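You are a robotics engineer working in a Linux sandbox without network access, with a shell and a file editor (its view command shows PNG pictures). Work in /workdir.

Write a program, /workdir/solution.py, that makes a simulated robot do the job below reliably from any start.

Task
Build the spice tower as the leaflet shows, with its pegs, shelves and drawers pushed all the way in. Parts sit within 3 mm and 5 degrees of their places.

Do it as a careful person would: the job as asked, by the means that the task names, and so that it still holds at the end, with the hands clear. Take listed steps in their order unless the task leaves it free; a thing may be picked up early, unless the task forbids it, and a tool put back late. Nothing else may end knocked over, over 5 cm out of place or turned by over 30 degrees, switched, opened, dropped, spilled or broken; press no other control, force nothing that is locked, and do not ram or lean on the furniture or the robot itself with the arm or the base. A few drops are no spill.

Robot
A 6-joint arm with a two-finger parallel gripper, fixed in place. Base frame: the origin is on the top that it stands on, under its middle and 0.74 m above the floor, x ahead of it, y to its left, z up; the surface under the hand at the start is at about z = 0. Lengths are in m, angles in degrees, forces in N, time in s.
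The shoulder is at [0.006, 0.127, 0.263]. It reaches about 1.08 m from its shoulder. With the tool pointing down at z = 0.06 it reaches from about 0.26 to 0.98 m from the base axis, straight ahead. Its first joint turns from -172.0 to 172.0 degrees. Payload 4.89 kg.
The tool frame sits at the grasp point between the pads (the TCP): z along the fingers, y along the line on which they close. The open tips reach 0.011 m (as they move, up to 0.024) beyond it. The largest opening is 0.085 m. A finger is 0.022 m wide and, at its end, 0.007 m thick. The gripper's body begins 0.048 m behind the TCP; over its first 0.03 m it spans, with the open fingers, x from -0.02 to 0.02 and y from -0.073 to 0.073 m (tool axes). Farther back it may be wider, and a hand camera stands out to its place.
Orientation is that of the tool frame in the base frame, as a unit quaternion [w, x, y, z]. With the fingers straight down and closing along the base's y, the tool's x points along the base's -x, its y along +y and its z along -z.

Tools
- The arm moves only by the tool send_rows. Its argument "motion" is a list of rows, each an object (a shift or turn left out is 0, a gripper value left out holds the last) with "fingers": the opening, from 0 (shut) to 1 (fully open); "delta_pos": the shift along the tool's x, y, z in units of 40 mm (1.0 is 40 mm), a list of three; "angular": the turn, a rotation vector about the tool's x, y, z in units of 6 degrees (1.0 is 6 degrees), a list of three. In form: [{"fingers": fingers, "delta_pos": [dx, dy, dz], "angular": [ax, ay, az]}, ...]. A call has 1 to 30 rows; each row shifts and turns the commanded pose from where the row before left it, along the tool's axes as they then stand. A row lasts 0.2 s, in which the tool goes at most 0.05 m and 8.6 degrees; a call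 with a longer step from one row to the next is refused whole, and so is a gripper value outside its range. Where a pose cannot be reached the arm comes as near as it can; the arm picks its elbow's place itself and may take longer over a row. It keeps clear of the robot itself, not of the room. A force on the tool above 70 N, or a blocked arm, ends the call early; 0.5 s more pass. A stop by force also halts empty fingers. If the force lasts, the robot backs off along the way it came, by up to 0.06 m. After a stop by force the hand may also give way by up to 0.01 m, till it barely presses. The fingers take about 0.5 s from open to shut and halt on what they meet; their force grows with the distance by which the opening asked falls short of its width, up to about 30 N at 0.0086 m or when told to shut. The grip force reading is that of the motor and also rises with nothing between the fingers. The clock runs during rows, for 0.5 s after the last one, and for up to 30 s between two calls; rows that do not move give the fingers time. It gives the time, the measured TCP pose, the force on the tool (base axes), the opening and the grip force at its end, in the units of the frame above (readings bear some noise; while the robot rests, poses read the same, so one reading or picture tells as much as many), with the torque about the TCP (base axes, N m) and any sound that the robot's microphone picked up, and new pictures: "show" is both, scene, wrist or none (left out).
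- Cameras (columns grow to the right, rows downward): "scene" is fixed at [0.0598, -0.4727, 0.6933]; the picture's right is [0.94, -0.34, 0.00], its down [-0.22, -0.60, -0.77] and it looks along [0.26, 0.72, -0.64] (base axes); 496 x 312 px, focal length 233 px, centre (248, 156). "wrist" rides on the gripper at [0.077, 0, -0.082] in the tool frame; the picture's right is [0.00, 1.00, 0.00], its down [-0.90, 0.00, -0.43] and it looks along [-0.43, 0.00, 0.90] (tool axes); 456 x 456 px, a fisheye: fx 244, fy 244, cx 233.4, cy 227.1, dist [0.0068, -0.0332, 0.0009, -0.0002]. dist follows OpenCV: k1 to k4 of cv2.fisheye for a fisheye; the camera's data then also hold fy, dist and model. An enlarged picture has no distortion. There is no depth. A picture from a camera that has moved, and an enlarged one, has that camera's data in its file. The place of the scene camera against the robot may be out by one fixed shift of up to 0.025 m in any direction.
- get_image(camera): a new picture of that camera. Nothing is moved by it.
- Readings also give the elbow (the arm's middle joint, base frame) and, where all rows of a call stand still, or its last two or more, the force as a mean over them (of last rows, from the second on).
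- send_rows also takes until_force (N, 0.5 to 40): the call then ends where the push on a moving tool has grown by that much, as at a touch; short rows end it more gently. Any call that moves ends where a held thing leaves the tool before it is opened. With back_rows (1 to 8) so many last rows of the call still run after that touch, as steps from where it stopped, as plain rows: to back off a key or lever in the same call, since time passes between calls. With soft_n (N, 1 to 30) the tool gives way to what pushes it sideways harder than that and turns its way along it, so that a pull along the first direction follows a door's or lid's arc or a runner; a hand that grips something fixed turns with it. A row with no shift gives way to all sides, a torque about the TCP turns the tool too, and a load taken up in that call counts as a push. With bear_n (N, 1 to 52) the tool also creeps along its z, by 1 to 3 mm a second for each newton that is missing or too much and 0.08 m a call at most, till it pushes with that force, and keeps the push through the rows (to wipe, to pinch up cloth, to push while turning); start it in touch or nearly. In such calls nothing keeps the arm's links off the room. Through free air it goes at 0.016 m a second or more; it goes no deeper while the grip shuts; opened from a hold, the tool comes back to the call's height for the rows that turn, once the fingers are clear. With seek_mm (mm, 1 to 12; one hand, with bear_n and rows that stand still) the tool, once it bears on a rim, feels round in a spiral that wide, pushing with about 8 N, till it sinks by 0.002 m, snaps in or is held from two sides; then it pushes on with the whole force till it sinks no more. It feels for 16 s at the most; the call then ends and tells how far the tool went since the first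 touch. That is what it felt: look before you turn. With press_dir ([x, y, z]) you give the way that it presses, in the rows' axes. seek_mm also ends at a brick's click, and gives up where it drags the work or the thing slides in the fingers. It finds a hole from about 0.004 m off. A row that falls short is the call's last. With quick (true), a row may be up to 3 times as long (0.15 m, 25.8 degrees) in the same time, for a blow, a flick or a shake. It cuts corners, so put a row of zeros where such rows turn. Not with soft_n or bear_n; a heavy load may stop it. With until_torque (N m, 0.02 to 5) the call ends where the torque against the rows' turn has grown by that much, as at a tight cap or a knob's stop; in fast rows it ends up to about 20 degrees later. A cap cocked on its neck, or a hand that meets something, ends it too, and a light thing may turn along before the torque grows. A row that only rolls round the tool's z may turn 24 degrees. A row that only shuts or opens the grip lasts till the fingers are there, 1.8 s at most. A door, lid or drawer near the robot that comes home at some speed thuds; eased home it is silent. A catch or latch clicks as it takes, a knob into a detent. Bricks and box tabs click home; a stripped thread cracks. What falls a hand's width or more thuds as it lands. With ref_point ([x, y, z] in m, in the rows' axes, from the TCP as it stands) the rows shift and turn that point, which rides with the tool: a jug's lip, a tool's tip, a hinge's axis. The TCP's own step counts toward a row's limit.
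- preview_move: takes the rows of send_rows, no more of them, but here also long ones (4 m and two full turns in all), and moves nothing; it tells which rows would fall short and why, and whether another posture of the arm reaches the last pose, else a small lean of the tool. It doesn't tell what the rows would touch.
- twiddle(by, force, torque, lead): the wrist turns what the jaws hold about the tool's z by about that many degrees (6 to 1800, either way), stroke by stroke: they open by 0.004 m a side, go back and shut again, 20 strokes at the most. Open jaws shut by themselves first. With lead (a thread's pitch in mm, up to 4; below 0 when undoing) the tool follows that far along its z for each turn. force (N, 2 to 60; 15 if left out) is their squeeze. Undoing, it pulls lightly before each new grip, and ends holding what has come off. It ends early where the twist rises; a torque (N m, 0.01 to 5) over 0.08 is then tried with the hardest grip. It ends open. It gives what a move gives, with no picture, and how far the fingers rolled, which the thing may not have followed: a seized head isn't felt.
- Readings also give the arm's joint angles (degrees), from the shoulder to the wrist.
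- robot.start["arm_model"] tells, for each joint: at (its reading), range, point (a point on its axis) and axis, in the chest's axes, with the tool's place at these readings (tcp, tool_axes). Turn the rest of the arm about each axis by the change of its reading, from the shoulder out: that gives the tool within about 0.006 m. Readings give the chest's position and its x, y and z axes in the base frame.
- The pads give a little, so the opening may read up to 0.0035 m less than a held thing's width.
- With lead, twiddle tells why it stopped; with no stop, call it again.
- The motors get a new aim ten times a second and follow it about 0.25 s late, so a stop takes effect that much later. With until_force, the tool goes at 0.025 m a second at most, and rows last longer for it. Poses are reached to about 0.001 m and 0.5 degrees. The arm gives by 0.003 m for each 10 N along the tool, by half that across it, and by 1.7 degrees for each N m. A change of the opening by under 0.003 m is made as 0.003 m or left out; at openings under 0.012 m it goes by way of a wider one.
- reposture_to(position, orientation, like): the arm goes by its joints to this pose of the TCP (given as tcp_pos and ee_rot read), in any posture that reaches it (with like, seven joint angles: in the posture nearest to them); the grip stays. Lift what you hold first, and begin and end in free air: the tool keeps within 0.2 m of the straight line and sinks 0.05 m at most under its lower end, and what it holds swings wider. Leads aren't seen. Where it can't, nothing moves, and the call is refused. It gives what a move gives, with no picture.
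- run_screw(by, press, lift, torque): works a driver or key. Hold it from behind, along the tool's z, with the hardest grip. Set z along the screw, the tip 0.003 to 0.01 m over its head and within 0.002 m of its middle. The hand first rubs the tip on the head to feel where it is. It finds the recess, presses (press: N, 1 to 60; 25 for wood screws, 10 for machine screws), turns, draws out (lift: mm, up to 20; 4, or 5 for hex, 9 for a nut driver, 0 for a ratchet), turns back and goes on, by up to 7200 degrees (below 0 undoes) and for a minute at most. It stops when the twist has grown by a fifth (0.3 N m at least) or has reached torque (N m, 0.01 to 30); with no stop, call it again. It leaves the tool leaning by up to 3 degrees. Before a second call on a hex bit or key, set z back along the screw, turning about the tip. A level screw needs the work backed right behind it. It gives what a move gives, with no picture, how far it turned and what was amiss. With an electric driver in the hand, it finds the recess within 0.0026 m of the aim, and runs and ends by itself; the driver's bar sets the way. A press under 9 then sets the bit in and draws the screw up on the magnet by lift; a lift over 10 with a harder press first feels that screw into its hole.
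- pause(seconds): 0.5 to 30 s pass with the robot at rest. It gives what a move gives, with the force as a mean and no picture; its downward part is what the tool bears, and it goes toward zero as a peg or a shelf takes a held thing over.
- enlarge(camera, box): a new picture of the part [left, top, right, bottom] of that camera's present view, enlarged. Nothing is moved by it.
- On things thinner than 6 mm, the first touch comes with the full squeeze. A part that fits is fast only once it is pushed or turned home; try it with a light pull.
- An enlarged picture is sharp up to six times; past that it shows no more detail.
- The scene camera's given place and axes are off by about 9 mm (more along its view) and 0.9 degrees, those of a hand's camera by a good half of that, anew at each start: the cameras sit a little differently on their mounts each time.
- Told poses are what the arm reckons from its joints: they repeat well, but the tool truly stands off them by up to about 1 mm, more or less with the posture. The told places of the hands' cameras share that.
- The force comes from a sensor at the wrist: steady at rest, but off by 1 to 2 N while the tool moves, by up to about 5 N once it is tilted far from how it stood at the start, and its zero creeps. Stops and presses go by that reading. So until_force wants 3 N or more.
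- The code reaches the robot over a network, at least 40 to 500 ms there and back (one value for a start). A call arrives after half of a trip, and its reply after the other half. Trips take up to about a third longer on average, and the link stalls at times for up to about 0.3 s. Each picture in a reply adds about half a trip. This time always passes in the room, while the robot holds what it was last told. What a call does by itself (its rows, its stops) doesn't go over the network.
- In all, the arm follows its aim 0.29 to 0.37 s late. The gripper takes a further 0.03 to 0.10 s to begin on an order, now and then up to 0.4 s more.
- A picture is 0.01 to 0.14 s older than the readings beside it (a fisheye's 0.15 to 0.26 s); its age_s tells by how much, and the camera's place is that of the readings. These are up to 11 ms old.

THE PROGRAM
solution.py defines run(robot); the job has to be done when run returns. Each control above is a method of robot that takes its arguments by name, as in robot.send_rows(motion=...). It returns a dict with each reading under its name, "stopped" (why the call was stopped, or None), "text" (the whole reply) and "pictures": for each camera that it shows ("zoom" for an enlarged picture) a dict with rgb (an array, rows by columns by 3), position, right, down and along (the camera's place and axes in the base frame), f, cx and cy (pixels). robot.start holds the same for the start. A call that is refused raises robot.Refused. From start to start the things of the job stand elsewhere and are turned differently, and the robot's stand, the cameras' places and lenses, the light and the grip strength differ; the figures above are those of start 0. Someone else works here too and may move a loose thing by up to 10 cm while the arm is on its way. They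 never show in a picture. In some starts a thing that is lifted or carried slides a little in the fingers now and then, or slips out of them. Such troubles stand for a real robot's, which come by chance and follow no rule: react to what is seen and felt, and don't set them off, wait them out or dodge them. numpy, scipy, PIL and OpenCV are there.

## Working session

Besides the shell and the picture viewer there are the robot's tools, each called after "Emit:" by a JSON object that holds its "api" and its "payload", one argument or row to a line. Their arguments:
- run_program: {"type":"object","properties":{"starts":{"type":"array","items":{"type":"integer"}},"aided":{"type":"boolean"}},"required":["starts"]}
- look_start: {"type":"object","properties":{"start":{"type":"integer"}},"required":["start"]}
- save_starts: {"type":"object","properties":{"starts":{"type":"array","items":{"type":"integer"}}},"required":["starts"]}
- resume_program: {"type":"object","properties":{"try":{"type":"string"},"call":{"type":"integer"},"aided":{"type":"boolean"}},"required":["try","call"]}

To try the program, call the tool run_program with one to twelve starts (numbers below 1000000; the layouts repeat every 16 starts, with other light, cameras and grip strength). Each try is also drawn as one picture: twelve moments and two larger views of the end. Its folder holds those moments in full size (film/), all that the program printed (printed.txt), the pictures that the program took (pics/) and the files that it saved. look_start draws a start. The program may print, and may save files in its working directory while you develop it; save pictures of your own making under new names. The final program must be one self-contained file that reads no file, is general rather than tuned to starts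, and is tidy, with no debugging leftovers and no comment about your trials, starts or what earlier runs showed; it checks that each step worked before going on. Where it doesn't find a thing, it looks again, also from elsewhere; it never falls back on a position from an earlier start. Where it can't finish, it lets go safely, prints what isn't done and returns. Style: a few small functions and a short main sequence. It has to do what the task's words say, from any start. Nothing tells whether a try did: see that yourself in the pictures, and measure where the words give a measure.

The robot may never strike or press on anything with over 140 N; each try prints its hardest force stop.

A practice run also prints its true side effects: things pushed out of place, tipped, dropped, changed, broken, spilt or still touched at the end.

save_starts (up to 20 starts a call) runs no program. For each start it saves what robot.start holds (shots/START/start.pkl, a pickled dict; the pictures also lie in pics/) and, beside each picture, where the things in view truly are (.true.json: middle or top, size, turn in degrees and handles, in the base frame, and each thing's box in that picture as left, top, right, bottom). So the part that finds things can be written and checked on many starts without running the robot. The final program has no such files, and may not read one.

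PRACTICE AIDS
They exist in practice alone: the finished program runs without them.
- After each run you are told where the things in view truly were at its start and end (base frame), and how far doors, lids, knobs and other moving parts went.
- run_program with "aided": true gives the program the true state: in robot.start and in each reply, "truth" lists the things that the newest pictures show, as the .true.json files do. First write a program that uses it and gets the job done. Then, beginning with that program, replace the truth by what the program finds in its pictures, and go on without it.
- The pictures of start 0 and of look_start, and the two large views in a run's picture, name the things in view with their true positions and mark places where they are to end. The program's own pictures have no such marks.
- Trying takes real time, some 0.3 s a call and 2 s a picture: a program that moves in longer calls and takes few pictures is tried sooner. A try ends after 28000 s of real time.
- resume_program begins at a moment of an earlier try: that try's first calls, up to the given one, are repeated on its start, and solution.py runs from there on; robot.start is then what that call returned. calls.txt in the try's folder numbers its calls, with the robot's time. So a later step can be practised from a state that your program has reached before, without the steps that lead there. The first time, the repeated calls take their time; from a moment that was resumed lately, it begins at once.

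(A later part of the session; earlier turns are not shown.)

```bash
cd /workdir && ls runs | tail -10 && wc -l src/*.py solution.py && cat dev/x_log.py
```

```text
016_start4
017_start4
017_start9
018_start4
019_start0
019_start1
019_start10
019_start14
019_start5
019_start9
   140 src/a_geometry.py
    71 src/b_hand.py
   175 src/c_parts.py
   134 src/d_arm.py
   358 src/e_vision.py
   168 src/f_eyes.py
   157 src/g_plan.py
   102 src/h_handling.py
   195 src/i_job.py
  1590 solution.py
  3090 total


import pickle, sys, time, builtins
np.set_printoptions(precision=1,suppress=True,linewidth=200)
LOG=[]; TXT=[]; TAG=['']; SPY=[None]
NAMES={'spice tower base':'base','grooved side':'side','tower top':'top','locking peg':'peg','sliding shelf':'shelf','green spice drawer':'green drawer','yellow spice drawer':'yellow drawer','blue spice drawer':'blue drawer','spice tower leaflet':'leaflet','tower drawer board':'drawer board','tower panel board':'panel board'}
def note(*a):
    s=SPY[0]; TXT.append(f"[{s.n} p{len(LOG)-1} t{s.last['time']:.0f}] "+' '.join(f'{x:.2f}' if isinstance(x,(float,np.floating)) else str(x) for x in a))
def print(*a): note('##',*a); builtins.print(f'[{SPY[0].n}]',*a)
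class Spy:
    "records pictures (and truth, when aided)"
    def __init__(s,robot): s.r=robot; s.start=robot.start; s.Refused=robot.Refused; s.last=robot.start; s.truth=robot.start.get('truth'); s.arm=None; s.n=0
    def __getattr__(s,n):
        def call(**k):
            r=getattr(s.r,n)(**k); s.n+=1
            if 'tcp_pos' in r:
                s.last=r
                if r['stopped'] or r.get('sound'): note('   stop',(r['stopped'] or '')[:60],r.get('sound'))
                if 'until_force' in k and TAG[0]=='ease': EASE.append(r)
            if n in('get_image','enlarge'):
                s.truth=r.get('truth'); a=s.arm; pic=dict(list(r['pictures'].values())[0]); pic['rgb']=cv2.imencode('.png',pic['rgb'])[1]
                LOG.append(dict(tag=TAG[0],pic=pic,T=a.pose,aim=a.aim,w=a.width,truth=s.truth,load=a.load and a.load.name,hold=a.hold,things=[(t.name,t.pose,t.lost) for t in a.things],time=s.last['time'],lens=JOB[0].eyes.camera.lens))
            return r
        return call
JOB=[None]; EASE=[]; FITS=[]; RATES=[]
def vs(name,kind,pose):
    c=[t for t in SPY[0].truth or [] if NAMES.get(t['name'])==name]
    if not c: return '(no truth)'
    m=apply(pose,kind.shape.middle); t=min(c,key=lambda t:norm(np.array(t['centre'])*1000-m))
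    return f"err{m-np.array(t['centre'])*1000} tilt {np.degrees(np.arccos(np.clip(pose[2,2],-1,1))):.1f}/{t['tilt']}"
def wrap(owner,name,after,before=None):
    f=owner[name] if isinstance(owner,dict) else getattr(owner,name)
    def g(*a,**k):
        old=TAG[0]; TAG[0]=name; pre=before(*a) if before else None; n=len(FITS); r='EXC'
        try: r=f(*a,**k); return r
        finally:
            TAG[0]=old
            try: after(r,pre,FITS[n:],*a)
            except Exception as e: note('logfail',name,repr(e))
    if isinstance(owner,dict): owner[name]=g
    else: setattr(owner,name,g)
_fit=fit
def fit(*a): m=_fit(*a); FITS.append(round(100*float(m.support))+round(m.seen,2)); return m
_recognise=recognise
def recognise(*a): r=_recognise(*a); RATES.append([round(float(x),2) for x,_ in r[:1]]); return r
G=globals()
wrap(Eyes,'spot',lambda r,p,F,e,t,pl:note(' spot',t.name,r,RATES[-1],pl.round(),vs(t.name,t.kind,t.pose) if r else ''))
wrap(Eyes,'find_front',lambda r,p,F,e,t:note(' front',heading(t.pose),[u['yaw'] for u in SPY[0].truth or [] if NAMES.get(u['name'])=='base']))
wrap(Eyes,'confirm',lambda r,p,F,e,t:note(' confirm',t.name,F,between(p,t.pose),vs(t.name,t.kind,t.pose)),lambda e,t:t.pose)
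wrap(Eyes,'measure_hold',lambda r,p,F,e:note(' hold',F,between(shift(),e.arm.hold@e.arm.grip.pose),vs(e.arm.load.name,e.arm.load.kind,e.arm.pose@e.arm.hold)))
wrap(Eyes,'measure_tower',lambda r,p,F,e,t,*a:note(' tower',F,between(p,t.base.pose),vs('base',BASE,t.base.pose)),lambda e,t,*a:t.base.pose)
wrap(Eyes,'inspect',lambda r,p,F,e,t,u:note(' inspect',u.name,F[-2:],u in t.parts and between(PLAN[[k for k,v in JOB[0].fitted.items() if v is u][0]][2],t.parts[u]),vs(u.name,u.kind,u.pose)))
wrap(G,'ease',lambda r,p,F,arm,poses,*a:note(' ease',r,'off',between(arm.aim,arm.pose),'F',*[(np.array(x['contact_force'])-p[1])@arm.aim[:3,:3] for x in EASE[p[0]:]]),lambda arm,*a:(len(EASE),arm.force))
for n in ('take',): wrap(G,n,lambda *a:None,lambda arm,e,t,g:note('take',t.name,t.kind.grips.index(g)))
for n in ('lay_down','insert','push_home'): wrap(G,n,lambda r,p,F,arm,*a:note(' done w',arm.width),lambda *a,n=n:note(n))
wrap(Job,'discover',lambda r,p,F,j,n,k,*a:note(' discover',n,RATES[-1],r!='EXC' and vs(n,k,r.pose)))
wrap(G,'calibrate_on_base',lambda r,p,F,c,P,b:note(' calib',len(P),r[1],between(shift(),c.lens@inv(LENS@turn(z=90))),vs('base',BASE,r[0])))
wrap(G,'calibrate_on_pads',lambda r,p,F,c,P:note(' pads',F,between(shift(),c.lens@inv(LENS@turn(z=90)))))
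wrap(Job,'fit_part',lambda *a:None,lambda j,n:note('STEP',n,PLAN[n][0],'cpu',time.process_time()))
import io,base64
ALLKINDS=[BASE,SIDE,TOP,PEG,SHELF,LEAFLET,STAND,*DRAWERS.values(),*BOARDS.values(),*PACKED_BOARDS.values()]
def snapshot(j):
    T=j.arm.things; ix=lambda t:T.index(t) if t in T else None
    return dict(things=[(t.name,ALLKINDS.index(t.kind),t.pose,t.lost) for t in T],base=ix(j.tower.base),parts=[(ix(t),p) for t,p in j.tower.parts.items()],
        fitted={n:ix(t) for n,t in j.fitted.items()},leaflet=ix(j.leaflet),home=j.leaflet_home,lens=j.eyes.camera.lens,aim=j.arm.aim)
def restore(j,d):
    T=j.arm.things=[Thing(n,ALLKINDS[k],p,l) for n,k,p,l in d['things']]; j.tower=Tower(T[d['base']]); j.tower.parts={T[i]:p for i,p in d['parts']}
    j.fitted={n:T[i] for n,i in d['fitted'].items()}; j.leaflet=T[d['leaflet']]; j.leaflet_home=d['home']; j.eyes.camera.lens=d['lens']; j.eyes.camera.sigmas=ARM_SIGMAS; j.arm.aim=d['aim']
SNAPS=[]; COUNT=[0]; STATE=[None]
_persist=Job.persist
def persist(j,action,*a,**k):
    COUNT[0]+=1
    if STATE[0] and COUNT[0]<STATE[0][1]: return
    if j.tower and not j.arm.load: SNAPS.append((SPY[0].n,COUNT[0],action.__name__+str([getattr(x,'name',x) for x in a]),snapshot(j)))
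    return _persist(j,action,*a,**k)
Job.persist=persist
_init=Job.__init__
def init(s,robot):
    if STATE[0]:
        robot.n=STATE[0][0]+1; robot.last=robot.start=robot.r.send_rows(motion=[{}],show='wrist'); robot.truth=robot.start.get('truth')
    _init(s,robot); JOB[0]=s; robot.arm=s.arm
    if STATE[0]: restore(s,STATE[0][3])
Job.__init__=init
_run=run
def run(robot):
    SPY[0]=Spy(robot)
    try: _run(SPY[0])
    except Exception as e:
        import traceback; note(traceback.format_exc()); builtins.print(traceback.format_exc(limit=-2))
    note('END cpu',time.process_time()); pickle.dump(LOG,open('log.pkl','wb')); pickle.dump(SNAPS,open('snaps.pkl','wb')); open('log.txt','w').write('\n'.join(TXT)+'\n')
```

```bash
cd /workdir && cat src/a_geometry.py src/b_hand.py src/c_parts.py
```

```text
"""Builds the spice tower: base, sides, top, pegs, shelves and drawers, in the leaflet's order.

Lengths are in mm and angles in degrees; a pose is a 4 x 4 matrix. Every thing is a union of
convex pieces. That one model serves to find it in the pictures, to measure it on the table and
in the hand, and to keep the arm clear of it.
"""
import itertools
from contextlib import suppress
from copy import copy
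from dataclasses import dataclass, field, replace
from functools import lru_cache

import cv2
import numpy as np
from numpy.linalg import inv, norm
from scipy.optimize import least_squares
from scipy.spatial import ConvexHull
from scipy.spatial.transform import Rotation


class Setback(Exception):
    """A step did not work out and has to be looked at again."""


# ---------------------------------------------------------------- geometry

def shift(x=0.0, y=0.0, z=0.0):
    pose = np.eye(4)
    pose[:3, 3] = x, y, z
    return pose


def step(change):
    """The pose that a shift and a rotation vector, six numbers, stand for."""
    pose = shift(*change[:3])
    pose[:3, :3] = cv2.Rodrigues(np.radians(np.array(change[3:], float)))[0]
    return pose


def turn(x=0.0, y=0.0, z=0.0):
    return step([0, 0, 0, x, y, z])


def between(start, end):
    """The six numbers that lead from one pose to another, in the axes of the first."""
    change = inv(start) @ end
    return np.r_[change[:3, 3], Rotation.from_matrix(change[:3, :3]).as_rotvec(degrees=True)]


def apply(pose, points):
    return np.asarray(points, float) @ pose[:3, :3].T + pose[:3, 3]


def unit(vectors):
    return vectors / (norm(vectors, axis=-1, keepdims=True) + 1e-12)


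def heading(pose):
    return np.degrees(np.arctan2(pose[1, 0] - pose[0, 1], pose[0, 0] + pose[1, 1]))


def levelled(pose):
    """The pose set flat on the table."""
    return shift(*pose[:2, 3]) @ turn(z=heading(pose))


def box(*spans):
    """Corners of a box. A span is a half width or a tuple of coordinates."""
    spans = [span if isinstance(span, tuple) else (-span, span) for span in spans]
    return np.array(list(itertools.product(*spans)), float)


def drum(*rings, sides=12):
    """Corners of a body of revolution about z, given as (radius, height) rings."""
    angles = np.arange(sides) * 2 * np.pi / sides
    return np.vstack([np.c_[r * np.cos(angles), r * np.sin(angles), np.full(sides, z)] for r, z in rings])


def hull(*corners):
    return np.vstack(corners)


def pair(*pieces):
    """The pieces together with their copies mirrored in x."""
    return [piece * [side, 1, 1] for piece in pieces for side in (1, -1)]


class Shape:
    """A union of convex pieces, with points and their directions along its true edges."""

    def __init__(self, pieces, spacing):
        hulls = [ConvexHull(piece) for piece in pieces]
        self.pieces = pieces
        self.planes = [np.unique(h.equations.round(6), axis=0) for h in hulls]
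        self.corners = np.vstack(pieces)
        self.low, self.high = self.corners.min(0), self.corners.max(0)
        self.middle, self.radius = (self.low + self.high) / 2, norm(self.high - self.low) / 2
        points, ways = [], []
        for piece, h in zip(pieces, hulls):
            for face, corner in itertools.product(range(len(h.simplices)), range(3)):
                other = h.neighbors[face, corner]
                if other > face and h.equations[face, :3] @ h.equations[other, :3] < 0.9999:
                    a, b = piece[np.delete(h.simplices[face], corner)]
                    count = max(1, round(norm(b - a) / spacing))
                    points += [a + (b - a) * (k + 0.5) / count for k in range(count)]
                    ways += [unit(b - a)] * count
        points, ways = np.array(points), np.array(ways)
        across = unit(np.cross(ways, [0.27, 0.53, 0.8]))
        ring = [points + 0.1 * (np.cos(a) * across + np.sin(a) * np.cross(ways, across))
                for a in np.arange(24) * np.pi / 12 + 0.01]
        filled = (self.distance(np.vstack(ring)) < 1e-4).reshape(24, -1).mean(0)
        true_edge = (abs(filled - 0.5) > 0.06) & (filled < 0.95)
        self.points, self.ways = points[true_edge], ways[true_edge]

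    def distance(self, points):
        """How far the points are outside, at least; negative inside."""
        nearest = np.inf
        for piece, planes in zip(self.pieces, self.planes):
            by_planes = (points @ planes[:, :3].T + planes[:, 3]).max(1)
            by_box = norm(points - points.clip(piece.min(0), piece.max(0)), axis=1)
            nearest = np.minimum(nearest, np.where(by_box > 0, np.maximum(by_planes, by_box), by_planes))
        return nearest

    def foot(self, pose):
        return apply(pose, self.corners)[:, 2].min()

    def set_on(self, pose, height):
        """The pose moved up or down till its lowest point is at the height."""
        return shift(z=height - self.foot(pose)) @ pose

    def hides(self, points, eye, grow):
        """Which of the points the shape, grown by a margin, hides from the eye."""
        hidden = np.zeros(len(points), bool)
        for planes in self.planes:
            slope = (eye - points) @ planes[:, :3].T
            cut = (grow - points @ planes[:, :3].T - planes[:, 3]) / np.where(abs(slope) < 1e-9, 1e-9, slope)
            hidden |= np.where(slope < 0, cut, 0).max(1).clip(0) < np.where(slope >= 0, cut, 1).min(1).clip(max=1)
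        return hidden


# ---------------------------------------------------------------- the robot's build

DOWN = turn(y=180)
LENS = shift(77, 0, -82) @ turn(y=-25.5)
SHOULDER = np.array([60.0, 0.0, 263.0])
UPPER_ARM, FOREARM, WRIST_OFFSET, WRIST_LINK, TOOL_LENGTH = 425, 392, 134, 100, 242
JOINT_RANGES = np.array([[-165, 165], [-45, 105], [10, 155], [-60, 265], [20, 160], [-172, 172]])


def fingertips(width):
    """How far the tips reach beyond the TCP at this opening."""
    return 11 + 0.922 * (np.sqrt(57 ** 2 - (width / 2 - 5) ** 2) - 42.9)


@lru_cache(maxsize=None)
def hand_shape(width, with_camera=True):
    tip, pad = fingertips(width), width / 2
    knuckle = (55 + width * 0.085, -63 - width * 0.28)
    finger = [box((pad, pad + 7), 11, (tip - 37.5, tip)),
              hull(box((pad + 7, pad + 13), 7.5, (tip - 6,)), box((pad + 7, pad + 14), 7.5, (tip - 38,))),
              hull(box((pad + 2, pad + 14), 7.5, (tip - 38,)), box((pad + 2, pad + 32), 7.5, (tip - 57, tip - 46))),
              hull(box((pad + 2, pad + 13), 19.5, (tip - 50, tip - 39)), box((7, 19), 19.5, (-83, -71))),
              hull(box((pad + 19, pad + 32), 13.5, (tip - 57, tip - 46)),
                   box((knuckle[0] - 8, knuckle[0] + 8), 13.5, (knuckle[1] - 8, knuckle[1] + 8)))]
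    body = [box(20, 38, (-80, -62)), drum((38, -72), (38, -145)), box((-60, -36), 24, (-175, -105))]
    camera = [hull(box((36,), 8, (-140, -120)), box((76,), 8, (-112, -96))), apply(LENS, box(16, 16, (-32, -5)))]
    return Shape([piece[:, [1, 0, 2]] for piece in pair(*finger)] + body + camera * with_camera, 6)


def pad_shape(width):
    """The faces that the bright plates behind the pads' rubber turn to the camera."""
    tip = fingertips(width)
    face = box((width / 2 + 1.3, width / 2 + 6.5), (11.1, 11.3), (tip - 37, tip - 2.9))
    return Shape([piece[:, [1, 0, 2]] for piece in pair(face)], 1)


def joints_for(pose):
    """The joint angles that put the TCP at the pose, or None if they are out of range."""
    along = pose[:3, 2]
    wrist = pose[:3, 3] - TOOL_LENGTH * along - SHOULDER
    if norm(wrist[:2]) < WRIST_OFFSET + 40:
        return None
    pan = np.arctan2(wrist[1], wrist[0]) - np.arcsin(WRIST_OFFSET / norm(wrist[:2]))
    outward, sideways = np.array([np.cos(pan), np.sin(pan), 0]), np.array([-np.sin(pan), np.cos(pan), 0])
    link = unit(np.cross(along, sideways))
    far, high = (wrist - WRIST_LINK * link) @ outward, wrist[2] - WRIST_LINK * link[2]
    cosine = (far ** 2 + high ** 2 - UPPER_ARM ** 2 - FOREARM ** 2) / (2 * UPPER_ARM * FOREARM)
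    elbow = np.arccos(np.clip(cosine, -1, 1))
    lift = np.arctan2(far, high) - np.arctan2(FOREARM * np.sin(elbow), UPPER_ARM + FOREARM * np.cos(elbow))
    joints = np.degrees([pan, lift, elbow, lift + elbow - np.arctan2(-link[2], link @ outward),
                         np.arccos(np.clip(along @ sideways, -1, 1)),
                         np.arctan2(pose[:3, 0] @ np.cross(link, along), -pose[:3, 0] @ link)])
    return joints if ((joints >= JOINT_RANGES[:, 0]) & (joints <= JOINT_RANGES[:, 1])).all() else None


def arm_frames(joints):
    """The frames of upper arm, forearm, wrist and tool at these joint angles."""
    upper = shift(*SHOULDER) @ turn(z=joints[0]) @ turn(y=joints[1])
    fore = upper @ shift(z=UPPER_ARM) @ turn(y=joints[2])
    wrist = fore @ shift(z=FOREARM) @ turn(y=-joints[3])
    tool = wrist @ shift(WRIST_LINK, WRIST_OFFSET) @ turn(x=90 - joints[4]) @ DOWN @ shift(z=TOOL_LENGTH)
    return upper, fore, wrist, tool @ turn(z=joints[5])


ARM_RODS = [(0, (0, 90, 0), (0, 160, 0), 78), (0, (0, 138, 0), (0, 138, 400), 55),
            (1, (0, 27, 0), (0, 147, 0), 62), (1, (0, 7, 0), (0, 7, 390), 45), (2, (0, -13, 0), (0, 127, 0), 46),
            (2, (-10, 134, 0), (110, 134, 0), 46), (3, (0, 0, -262), (0, 0, -160), 44)]
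ARM_BALLS = [(frame, np.linspace(start, end, 2 + int(norm(np.subtract(end, start)) / 30)), radius)
             for frame, start, end, radius in ARM_RODS]


# ---------------------------------------------------------------- the kit

@dataclass(eq=False)
class Grip:
    pose: np.ndarray    # the tool in the part's frame
    width: float
    opening: float
    final: bool         # the part can be fitted with it; the others only serve to lay it anew


@dataclass(eq=False)
class Kind:
    shape: Shape
    paint: dict                                 # points on and around it, by their tint
    lies: tuple = (shift(),)                    # the turns by which it may lie, the usual first
    grips: list = field(default_factory=list)   # the best first
    entry: tuple = (0, 0, 0)                    # its way from the mouth of its seat to its place
    pushed: float = 0                           # how much of that way may be left to a push
    pushes: list = field(default_factory=list)  # grips that only touch it, to push it home
    drops: tuple = ((0, 0),)                    # the heights and tilts at which it may be let go
    floors: tuple = (0, 8)                      # the heights of what it may lie on


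@dataclass(eq=False)
class Thing:
    name: str
    kind: Kind
    pose: np.ndarray
    lost: bool = False    # it is no longer at this pose

    @property
    def middle(self):
        return apply(self.pose, self.kind.shape.middle)


def grips(spot, width, bite, leans, flips=(0,), play=10, final=True):
    """Grips that close along the y of spot, which lies bite deep between the pads.

    Unleaned, the tool comes down the z of spot; unflipped, its camera is towards -x.
    """
    return [Grip(spot @ turn(y=lean) @ turn(z=flip) @ DOWN @ shift(z=bite - fingertips(width)),
                 width, width + play, final) for lean in leans for flip in flips]


def pushes(spot, width, postures):
    """Ways to push along the x of spot with the leading corners of the fingertips, by lean and flip."""
    return [Grip(spot @ turn(y=lean) @ turn(z=flip) @ DOWN @ shift(-11 if flip else 11, 0, -fingertips(width)), width, width, False)
            for lean, flip in postures]


def plate(x, y, z, slot):
    """A plate with the two slots for the sides."""
    return [box(x, (-y, -slot), z), box(x, (slot, y), z), box(26.9, slot, z), *pair(box((39.1, x), slot, z))]


ALONG_X = turn(z=90)
BOTH = (0, 180)
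FROM_THE_FRONT = ((-38, 0), (-50, 0), (-62, 180))
ROLLED, PITCHED = (turn(x=90), turn(x=-90)), (turn(y=90), turn(y=-90))

BASE = Kind(Shape(plate(61.8, 57.8, (0.4, 25.5), 25.5), 3),
            {'brown': box((-51, -15, 15, 51), (-46, -15, 15, 46), (25.5,))},
            grips=grips(shift(z=26) @ ALONG_X, 54, 6, [0], BOTH, play=4))

SIDE = Kind(Shape([box((-6, 2), 43, (0, 164)), *[box((2, 6), 43, z) for z in ((0, 49), (58, 107), (116, 164))],
                   hull(box(6, 25, (-14.5, 0)), box(4, 23, (-17,))),
                   box(6, 16, (164, 173.6)), box(6, (5.4, 16), (173.6, 184)), box(6, (-16, -5.4), (173.6, 184)),
                   hull(box(6, 16, (184, 195)), box(4, 12, (200,)))], 3),
            {'brown': hull(box((-2,), 43, (10, 35, 70, 95, 130, 155)), box(6, 25, (25, 82, 140)))}, ROLLED + PITCHED,
            [grip for lean in (-45, -55, -35, -65, -75) for edge in BOTH
             for grip in grips(turn(z=edge) @ shift(0, -24, 144) @ ALONG_X, 12, 17.5, [lean])]
            + [grip for face in BOTH for grip in grips(turn(z=face) @ shift(2.5, 0, 183), 32, 0, [60], BOTH, play=14)
               + grips(turn(z=face) @ shift(4.5, 0, 183), 32, 0, [45], BOTH, play=14)
               + grips(turn(z=face) @ shift(0, 0, -14), 50, 2, [100], BOTH, play=12, final=False)],
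            entry=(0, 0, -17))

TOP = Kind(Shape(plate(58, 52, (0, 9.3), 16.6) + [drum((6, 9.3), (6, 22)), drum((6, 21), (11, 24), (11, 34), (7, 38))], 3),
           {'brown': box((-48, -20, 20, 48), (-42, -25, 25, 42), (0, 9.3))}, (shift(),),
           [grip for lean in (0, -15) for yaw in (0, 15, -15)
            for grip in grips(shift(z=29) @ turn(z=yaw), 22, 13, [lean], BOTH, play=20)]
           + [grip for yaw in range(0, 360, 45) for grip in grips(shift(z=29) @ turn(z=yaw), 22, 10, [-30], BOTH, 20, False)],
           entry=(0, 0, -36))

ALL_LEANS = np.arange(-180, 180, 22.5)
PEG = Kind(Shape([box((-18.4, -4.3), 6.8, (0.5, 17.6)), hull(box((-4.3, 12), 5, (0, 9)), box((19,), 3.3, (2, 7)))], 1.5),
           {'black': hull(box((-15, -8), 3, (0.5, 17.6)), box((0, 5, 10), 2, (0, 9)), box((-15, -8), 6.8, (4, 13)),
                          box((0, 5, 10), 5, (4.5,)), box((19,), 1, (4.5,)))},
           (shift(), *ROLLED, turn(y=-90), turn(x=180), turn(y=24) @ turn(x=180)),
           [grip for x, z, bite, lean in ((-17, 9, 6, 0), (-17, 11, 4, -15), (-15, 11, 3, -30), (-14, 12, 3, -45))
            for grip in grips(shift(x, 0, z), 14, bite, [lean], BOTH, play=12)]
           + grips(shift(-11.5, 0, 9), 14, -1, ALL_LEANS, BOTH, play=12, final=False)
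           + grips(shift(-11.5, 0, 9) @ turn(x=90), 18, 0, ALL_LEANS, BOTH, play=12, final=False)
           + grips(shift(0, 0, 4.5) @ ALONG_X, 38, 2, ALL_LEANS, BOTH, play=12, final=False),
           entry=(23, 0, 0), pushed=8, pushes=pushes(shift(-19, 0, 5), 0, itertools.product((-10, -25, 0), BOTH)),
           drops=tuple(itertools.product((0, 4, 8), (0, 20, -20))))

SHELF = Kind(Shape([box(33.8, (-45.8, -38), 3.8), hull(box(30.5, (-38, 42), 3.8), box(28.7, (46,), 2))], 3),
             {'pale': box((-22, 0, 22), (-28, 0, 20, 38), 3.8), 'brown': box((-27, -9, 9, 27), (-42,), 3.8)}, (shift(),),
             grips(shift(0, -39, 0) @ ALONG_X, 68, 7, [-30, -20], play=12) + grips(shift(0, -37, 2) @ ALONG_X, 68, 1, [-22], play=12)
             + grips(shift(0, -10, 0) @ ALONG_X, 61.4, 2.5, [0], BOTH, play=14, final=False),
             entry=(0, 84, 0), pushed=42, pushes=pushes(shift(y=-46) @ ALONG_X, 26, FROM_THE_FRONT), floors=(0, 8, 20))

KNOB = shift(z=16) @ turn(x=-90)
DRAWER = Kind(Shape([box(33.6, (-36.5, -28.8), (0.3, 47.5)), *pair(box((22.9, 26.1), (-28.8, 48.5), (0.3, 44.4))),
                     box(22.9, (-28.8, 48.5), (0.3, 4.5)), hull(box(26.1, (48.5,), (0.3, 44.4)), box(24, (53.8,), (2, 42.2))),
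                     apply(KNOB, drum((4, -47.3), (4, -36.5))), apply(KNOB, drum((8, -52.7), (8, -47.3)))], 3),
              {}, (shift(), turn(x=-90), *PITCHED, turn(y=180)),
              grips(shift(0, -34, 34) @ ALONG_X, 68, 12, [-35, -25], play=8)
              + grips(shift(0, -33, 34) @ ALONG_X, 68, 12, [0, -15, 15, 30], BOTH, play=8, final=False)
              + grips(shift(0, -33, 38), 8, 8, [0, -20, 20, -35, 35], BOTH, play=14, final=False)
              + grips(shift(0, 30, 32) @ ALONG_X, 53, 12, [0, 20, 35, -20], BOTH, play=12, final=False)
              + [grip for roll, reach, width in ((0, 10, 68), (90, 20, 47.5), (-90, 20, 47.5), (180, 10, 68))
                 for grip in grips(shift(0, -33, 24) @ turn(y=roll) @ shift(z=reach) @ ALONG_X, width, 8,
                                   [-45, -30, -60, 0, -90], BOTH, play=12, final=False)],
              entry=(0, 83, 0), pushed=36, pushes=pushes(shift(0, -37, 18) @ ALONG_X, 26, FROM_THE_FRONT))

FRONT = hull(box((-28, -14, 0, 14, 28), (-33,), (0.3, 47.5)), box((-26, -16, 16, 26), (-36.5,), (8, 20)), box(33.6, (-33,), (8, 24, 40)))
DRAWERS = {colour: replace(DRAWER, paint={colour: FRONT}) for colour in ('green', 'yellow', 'blue')}

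SHEET = shift(0, -96, 2) @ turn(x=-30)
LEAFLET = Kind(Shape([apply(SHEET, box(210, (0, 3), (0, 302))), box(204, (-92, 95), (0, 2)),
                      *pair(hull(box((120, 122), (-90, 86), (2,)), box((120, 122), (22,), (200,))))], 10),
               {'white': apply(SHEET, hull(box(203, (0,), (8, 100, 200, 294)), box((-120, -40, 40, 120), (0,), (6, 296)))),
                'pale': hull(box((-200, -100, 0, 100, 200), (-112,), (0,)), box(228, (-90,), (0,)),
                             apply(SHEET, box(225, (0,), (100, 200)))),
                'brown': apply(SHEET, hull(box((130, 178), (0,), (42, 98)), box((-150,), (0,), (195,))))},
               grips=grips(SHEET @ shift(0, 1.5, 290), 3, 15, [0, -20, 20], BOTH, play=34), floors=(0,))

SLAB = box(125, 122.5, (0, 8))
RACKS = {'panel board': Shape([box(x, (y - 15, y + 15), (8, 24)) for x in ((-72, -54), (34, 52)) for y in (40, 92)], 8),
         'drawer board': Shape(pair(box((35, 75), (56, 104), (8, 20))), 8)}
BOARDS = {name: Kind(Shape([SLAB, *rack.pieces], 8), {}) for name, rack in RACKS.items()}
PACKED_BOARDS = {
    'panel board': Kind(Shape([SLAB] + [box((-91, 73), (y - 6, y + 6), (8, 94)) for y in (40, 92)], 8),
                        {'white': hull(box(117, (-110, -80, -50, -20, 10, 66, 115), (8,)), box((-80, -40, 0, 40, 80), (-115, 0, 115), (8,))),
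                         'brown': box((-80, -50, -20, 10, 40, 65), (40, 92), (94,))}, floors=(0,)),
    'drawer board': Kind(Shape([SLAB, *pair(box((24, 86), (27, 119), (20, 28)))]
                               + [piece + (x, -63, 8) for piece in DRAWER.shape.pieces[:5] for x in (-89, -1)], 8),
                         {'white': hull(box(105, (20, 50, 80, 110), (8,)), box((0,), (30, 60, 90, 115), (8,)), box((50, 80, 115), (-115, -60, 0), (8,))),
                          'pale': box((-72, -38, 38, 72), (50, 80, 108), (28,))},
                         floors=(0,))}

ON_BOARD = {    # the parts that come on each board, and the spots of those that are held by its rack or tray
    'panel board': (('top', None), ('side', (-9, 40, 51)), ('side', (-9, 92, 51)), ('peg', None), ('peg', None)),
    'drawer board': (('shelf', (-55, 73, 24)), ('shelf', (55, 73, 24)),
                     ('blue drawer', (-89, -63, 32)), ('green drawer', (-1, -63, 32)), ('yellow drawer', None))}

STAND = Kind(Shape([box((-135, 155), (-220, 155), (0, 100)), box((-135, -65), (-210, -140), (100, 1200))], 100), {})

PLAN = [('side', SIDE, shift(-33, 0, 26)), ('side', SIDE, shift(33, 0, 26) @ turn(z=180)),
        ('top', TOP, shift(z=190)),
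        ('peg', PEG, shift(-35, 0, 200.5)), ('peg', PEG, shift(35, 0, 200.5) @ turn(z=180)),
        ('shelf', SHELF, shift(0, -5, 79.5)), ('shelf', SHELF, shift(0, -5, 137.5)),
        *[(f'{colour} drawer', DRAWERS[colour], shift(0, -14, z)) for colour, z in zip(DRAWERS, (27.5, 84.5, 142.5))]]


@lru_cache(maxsize=None)
def carcass(count):
    """The shape of the base with so many of its sides and top."""
    return Shape(BASE.shape.pieces + [apply(place, piece) for _, kind, place in PLAN[:count] for piece in kind.shape.pieces], 3)


class Tower:
    """The base, and the parts that are in it with their poses against it."""

    def __init__(self, base):
        self.base, self.parts = base, {}

    def stand_at(self, pose):
        self.base.pose = pose
        for thing, place in self.parts.items():
            thing.pose = pose @ place

    def add(self, thing):
        self.parts[thing] = inv(self.base.pose) @ thing.pose
```

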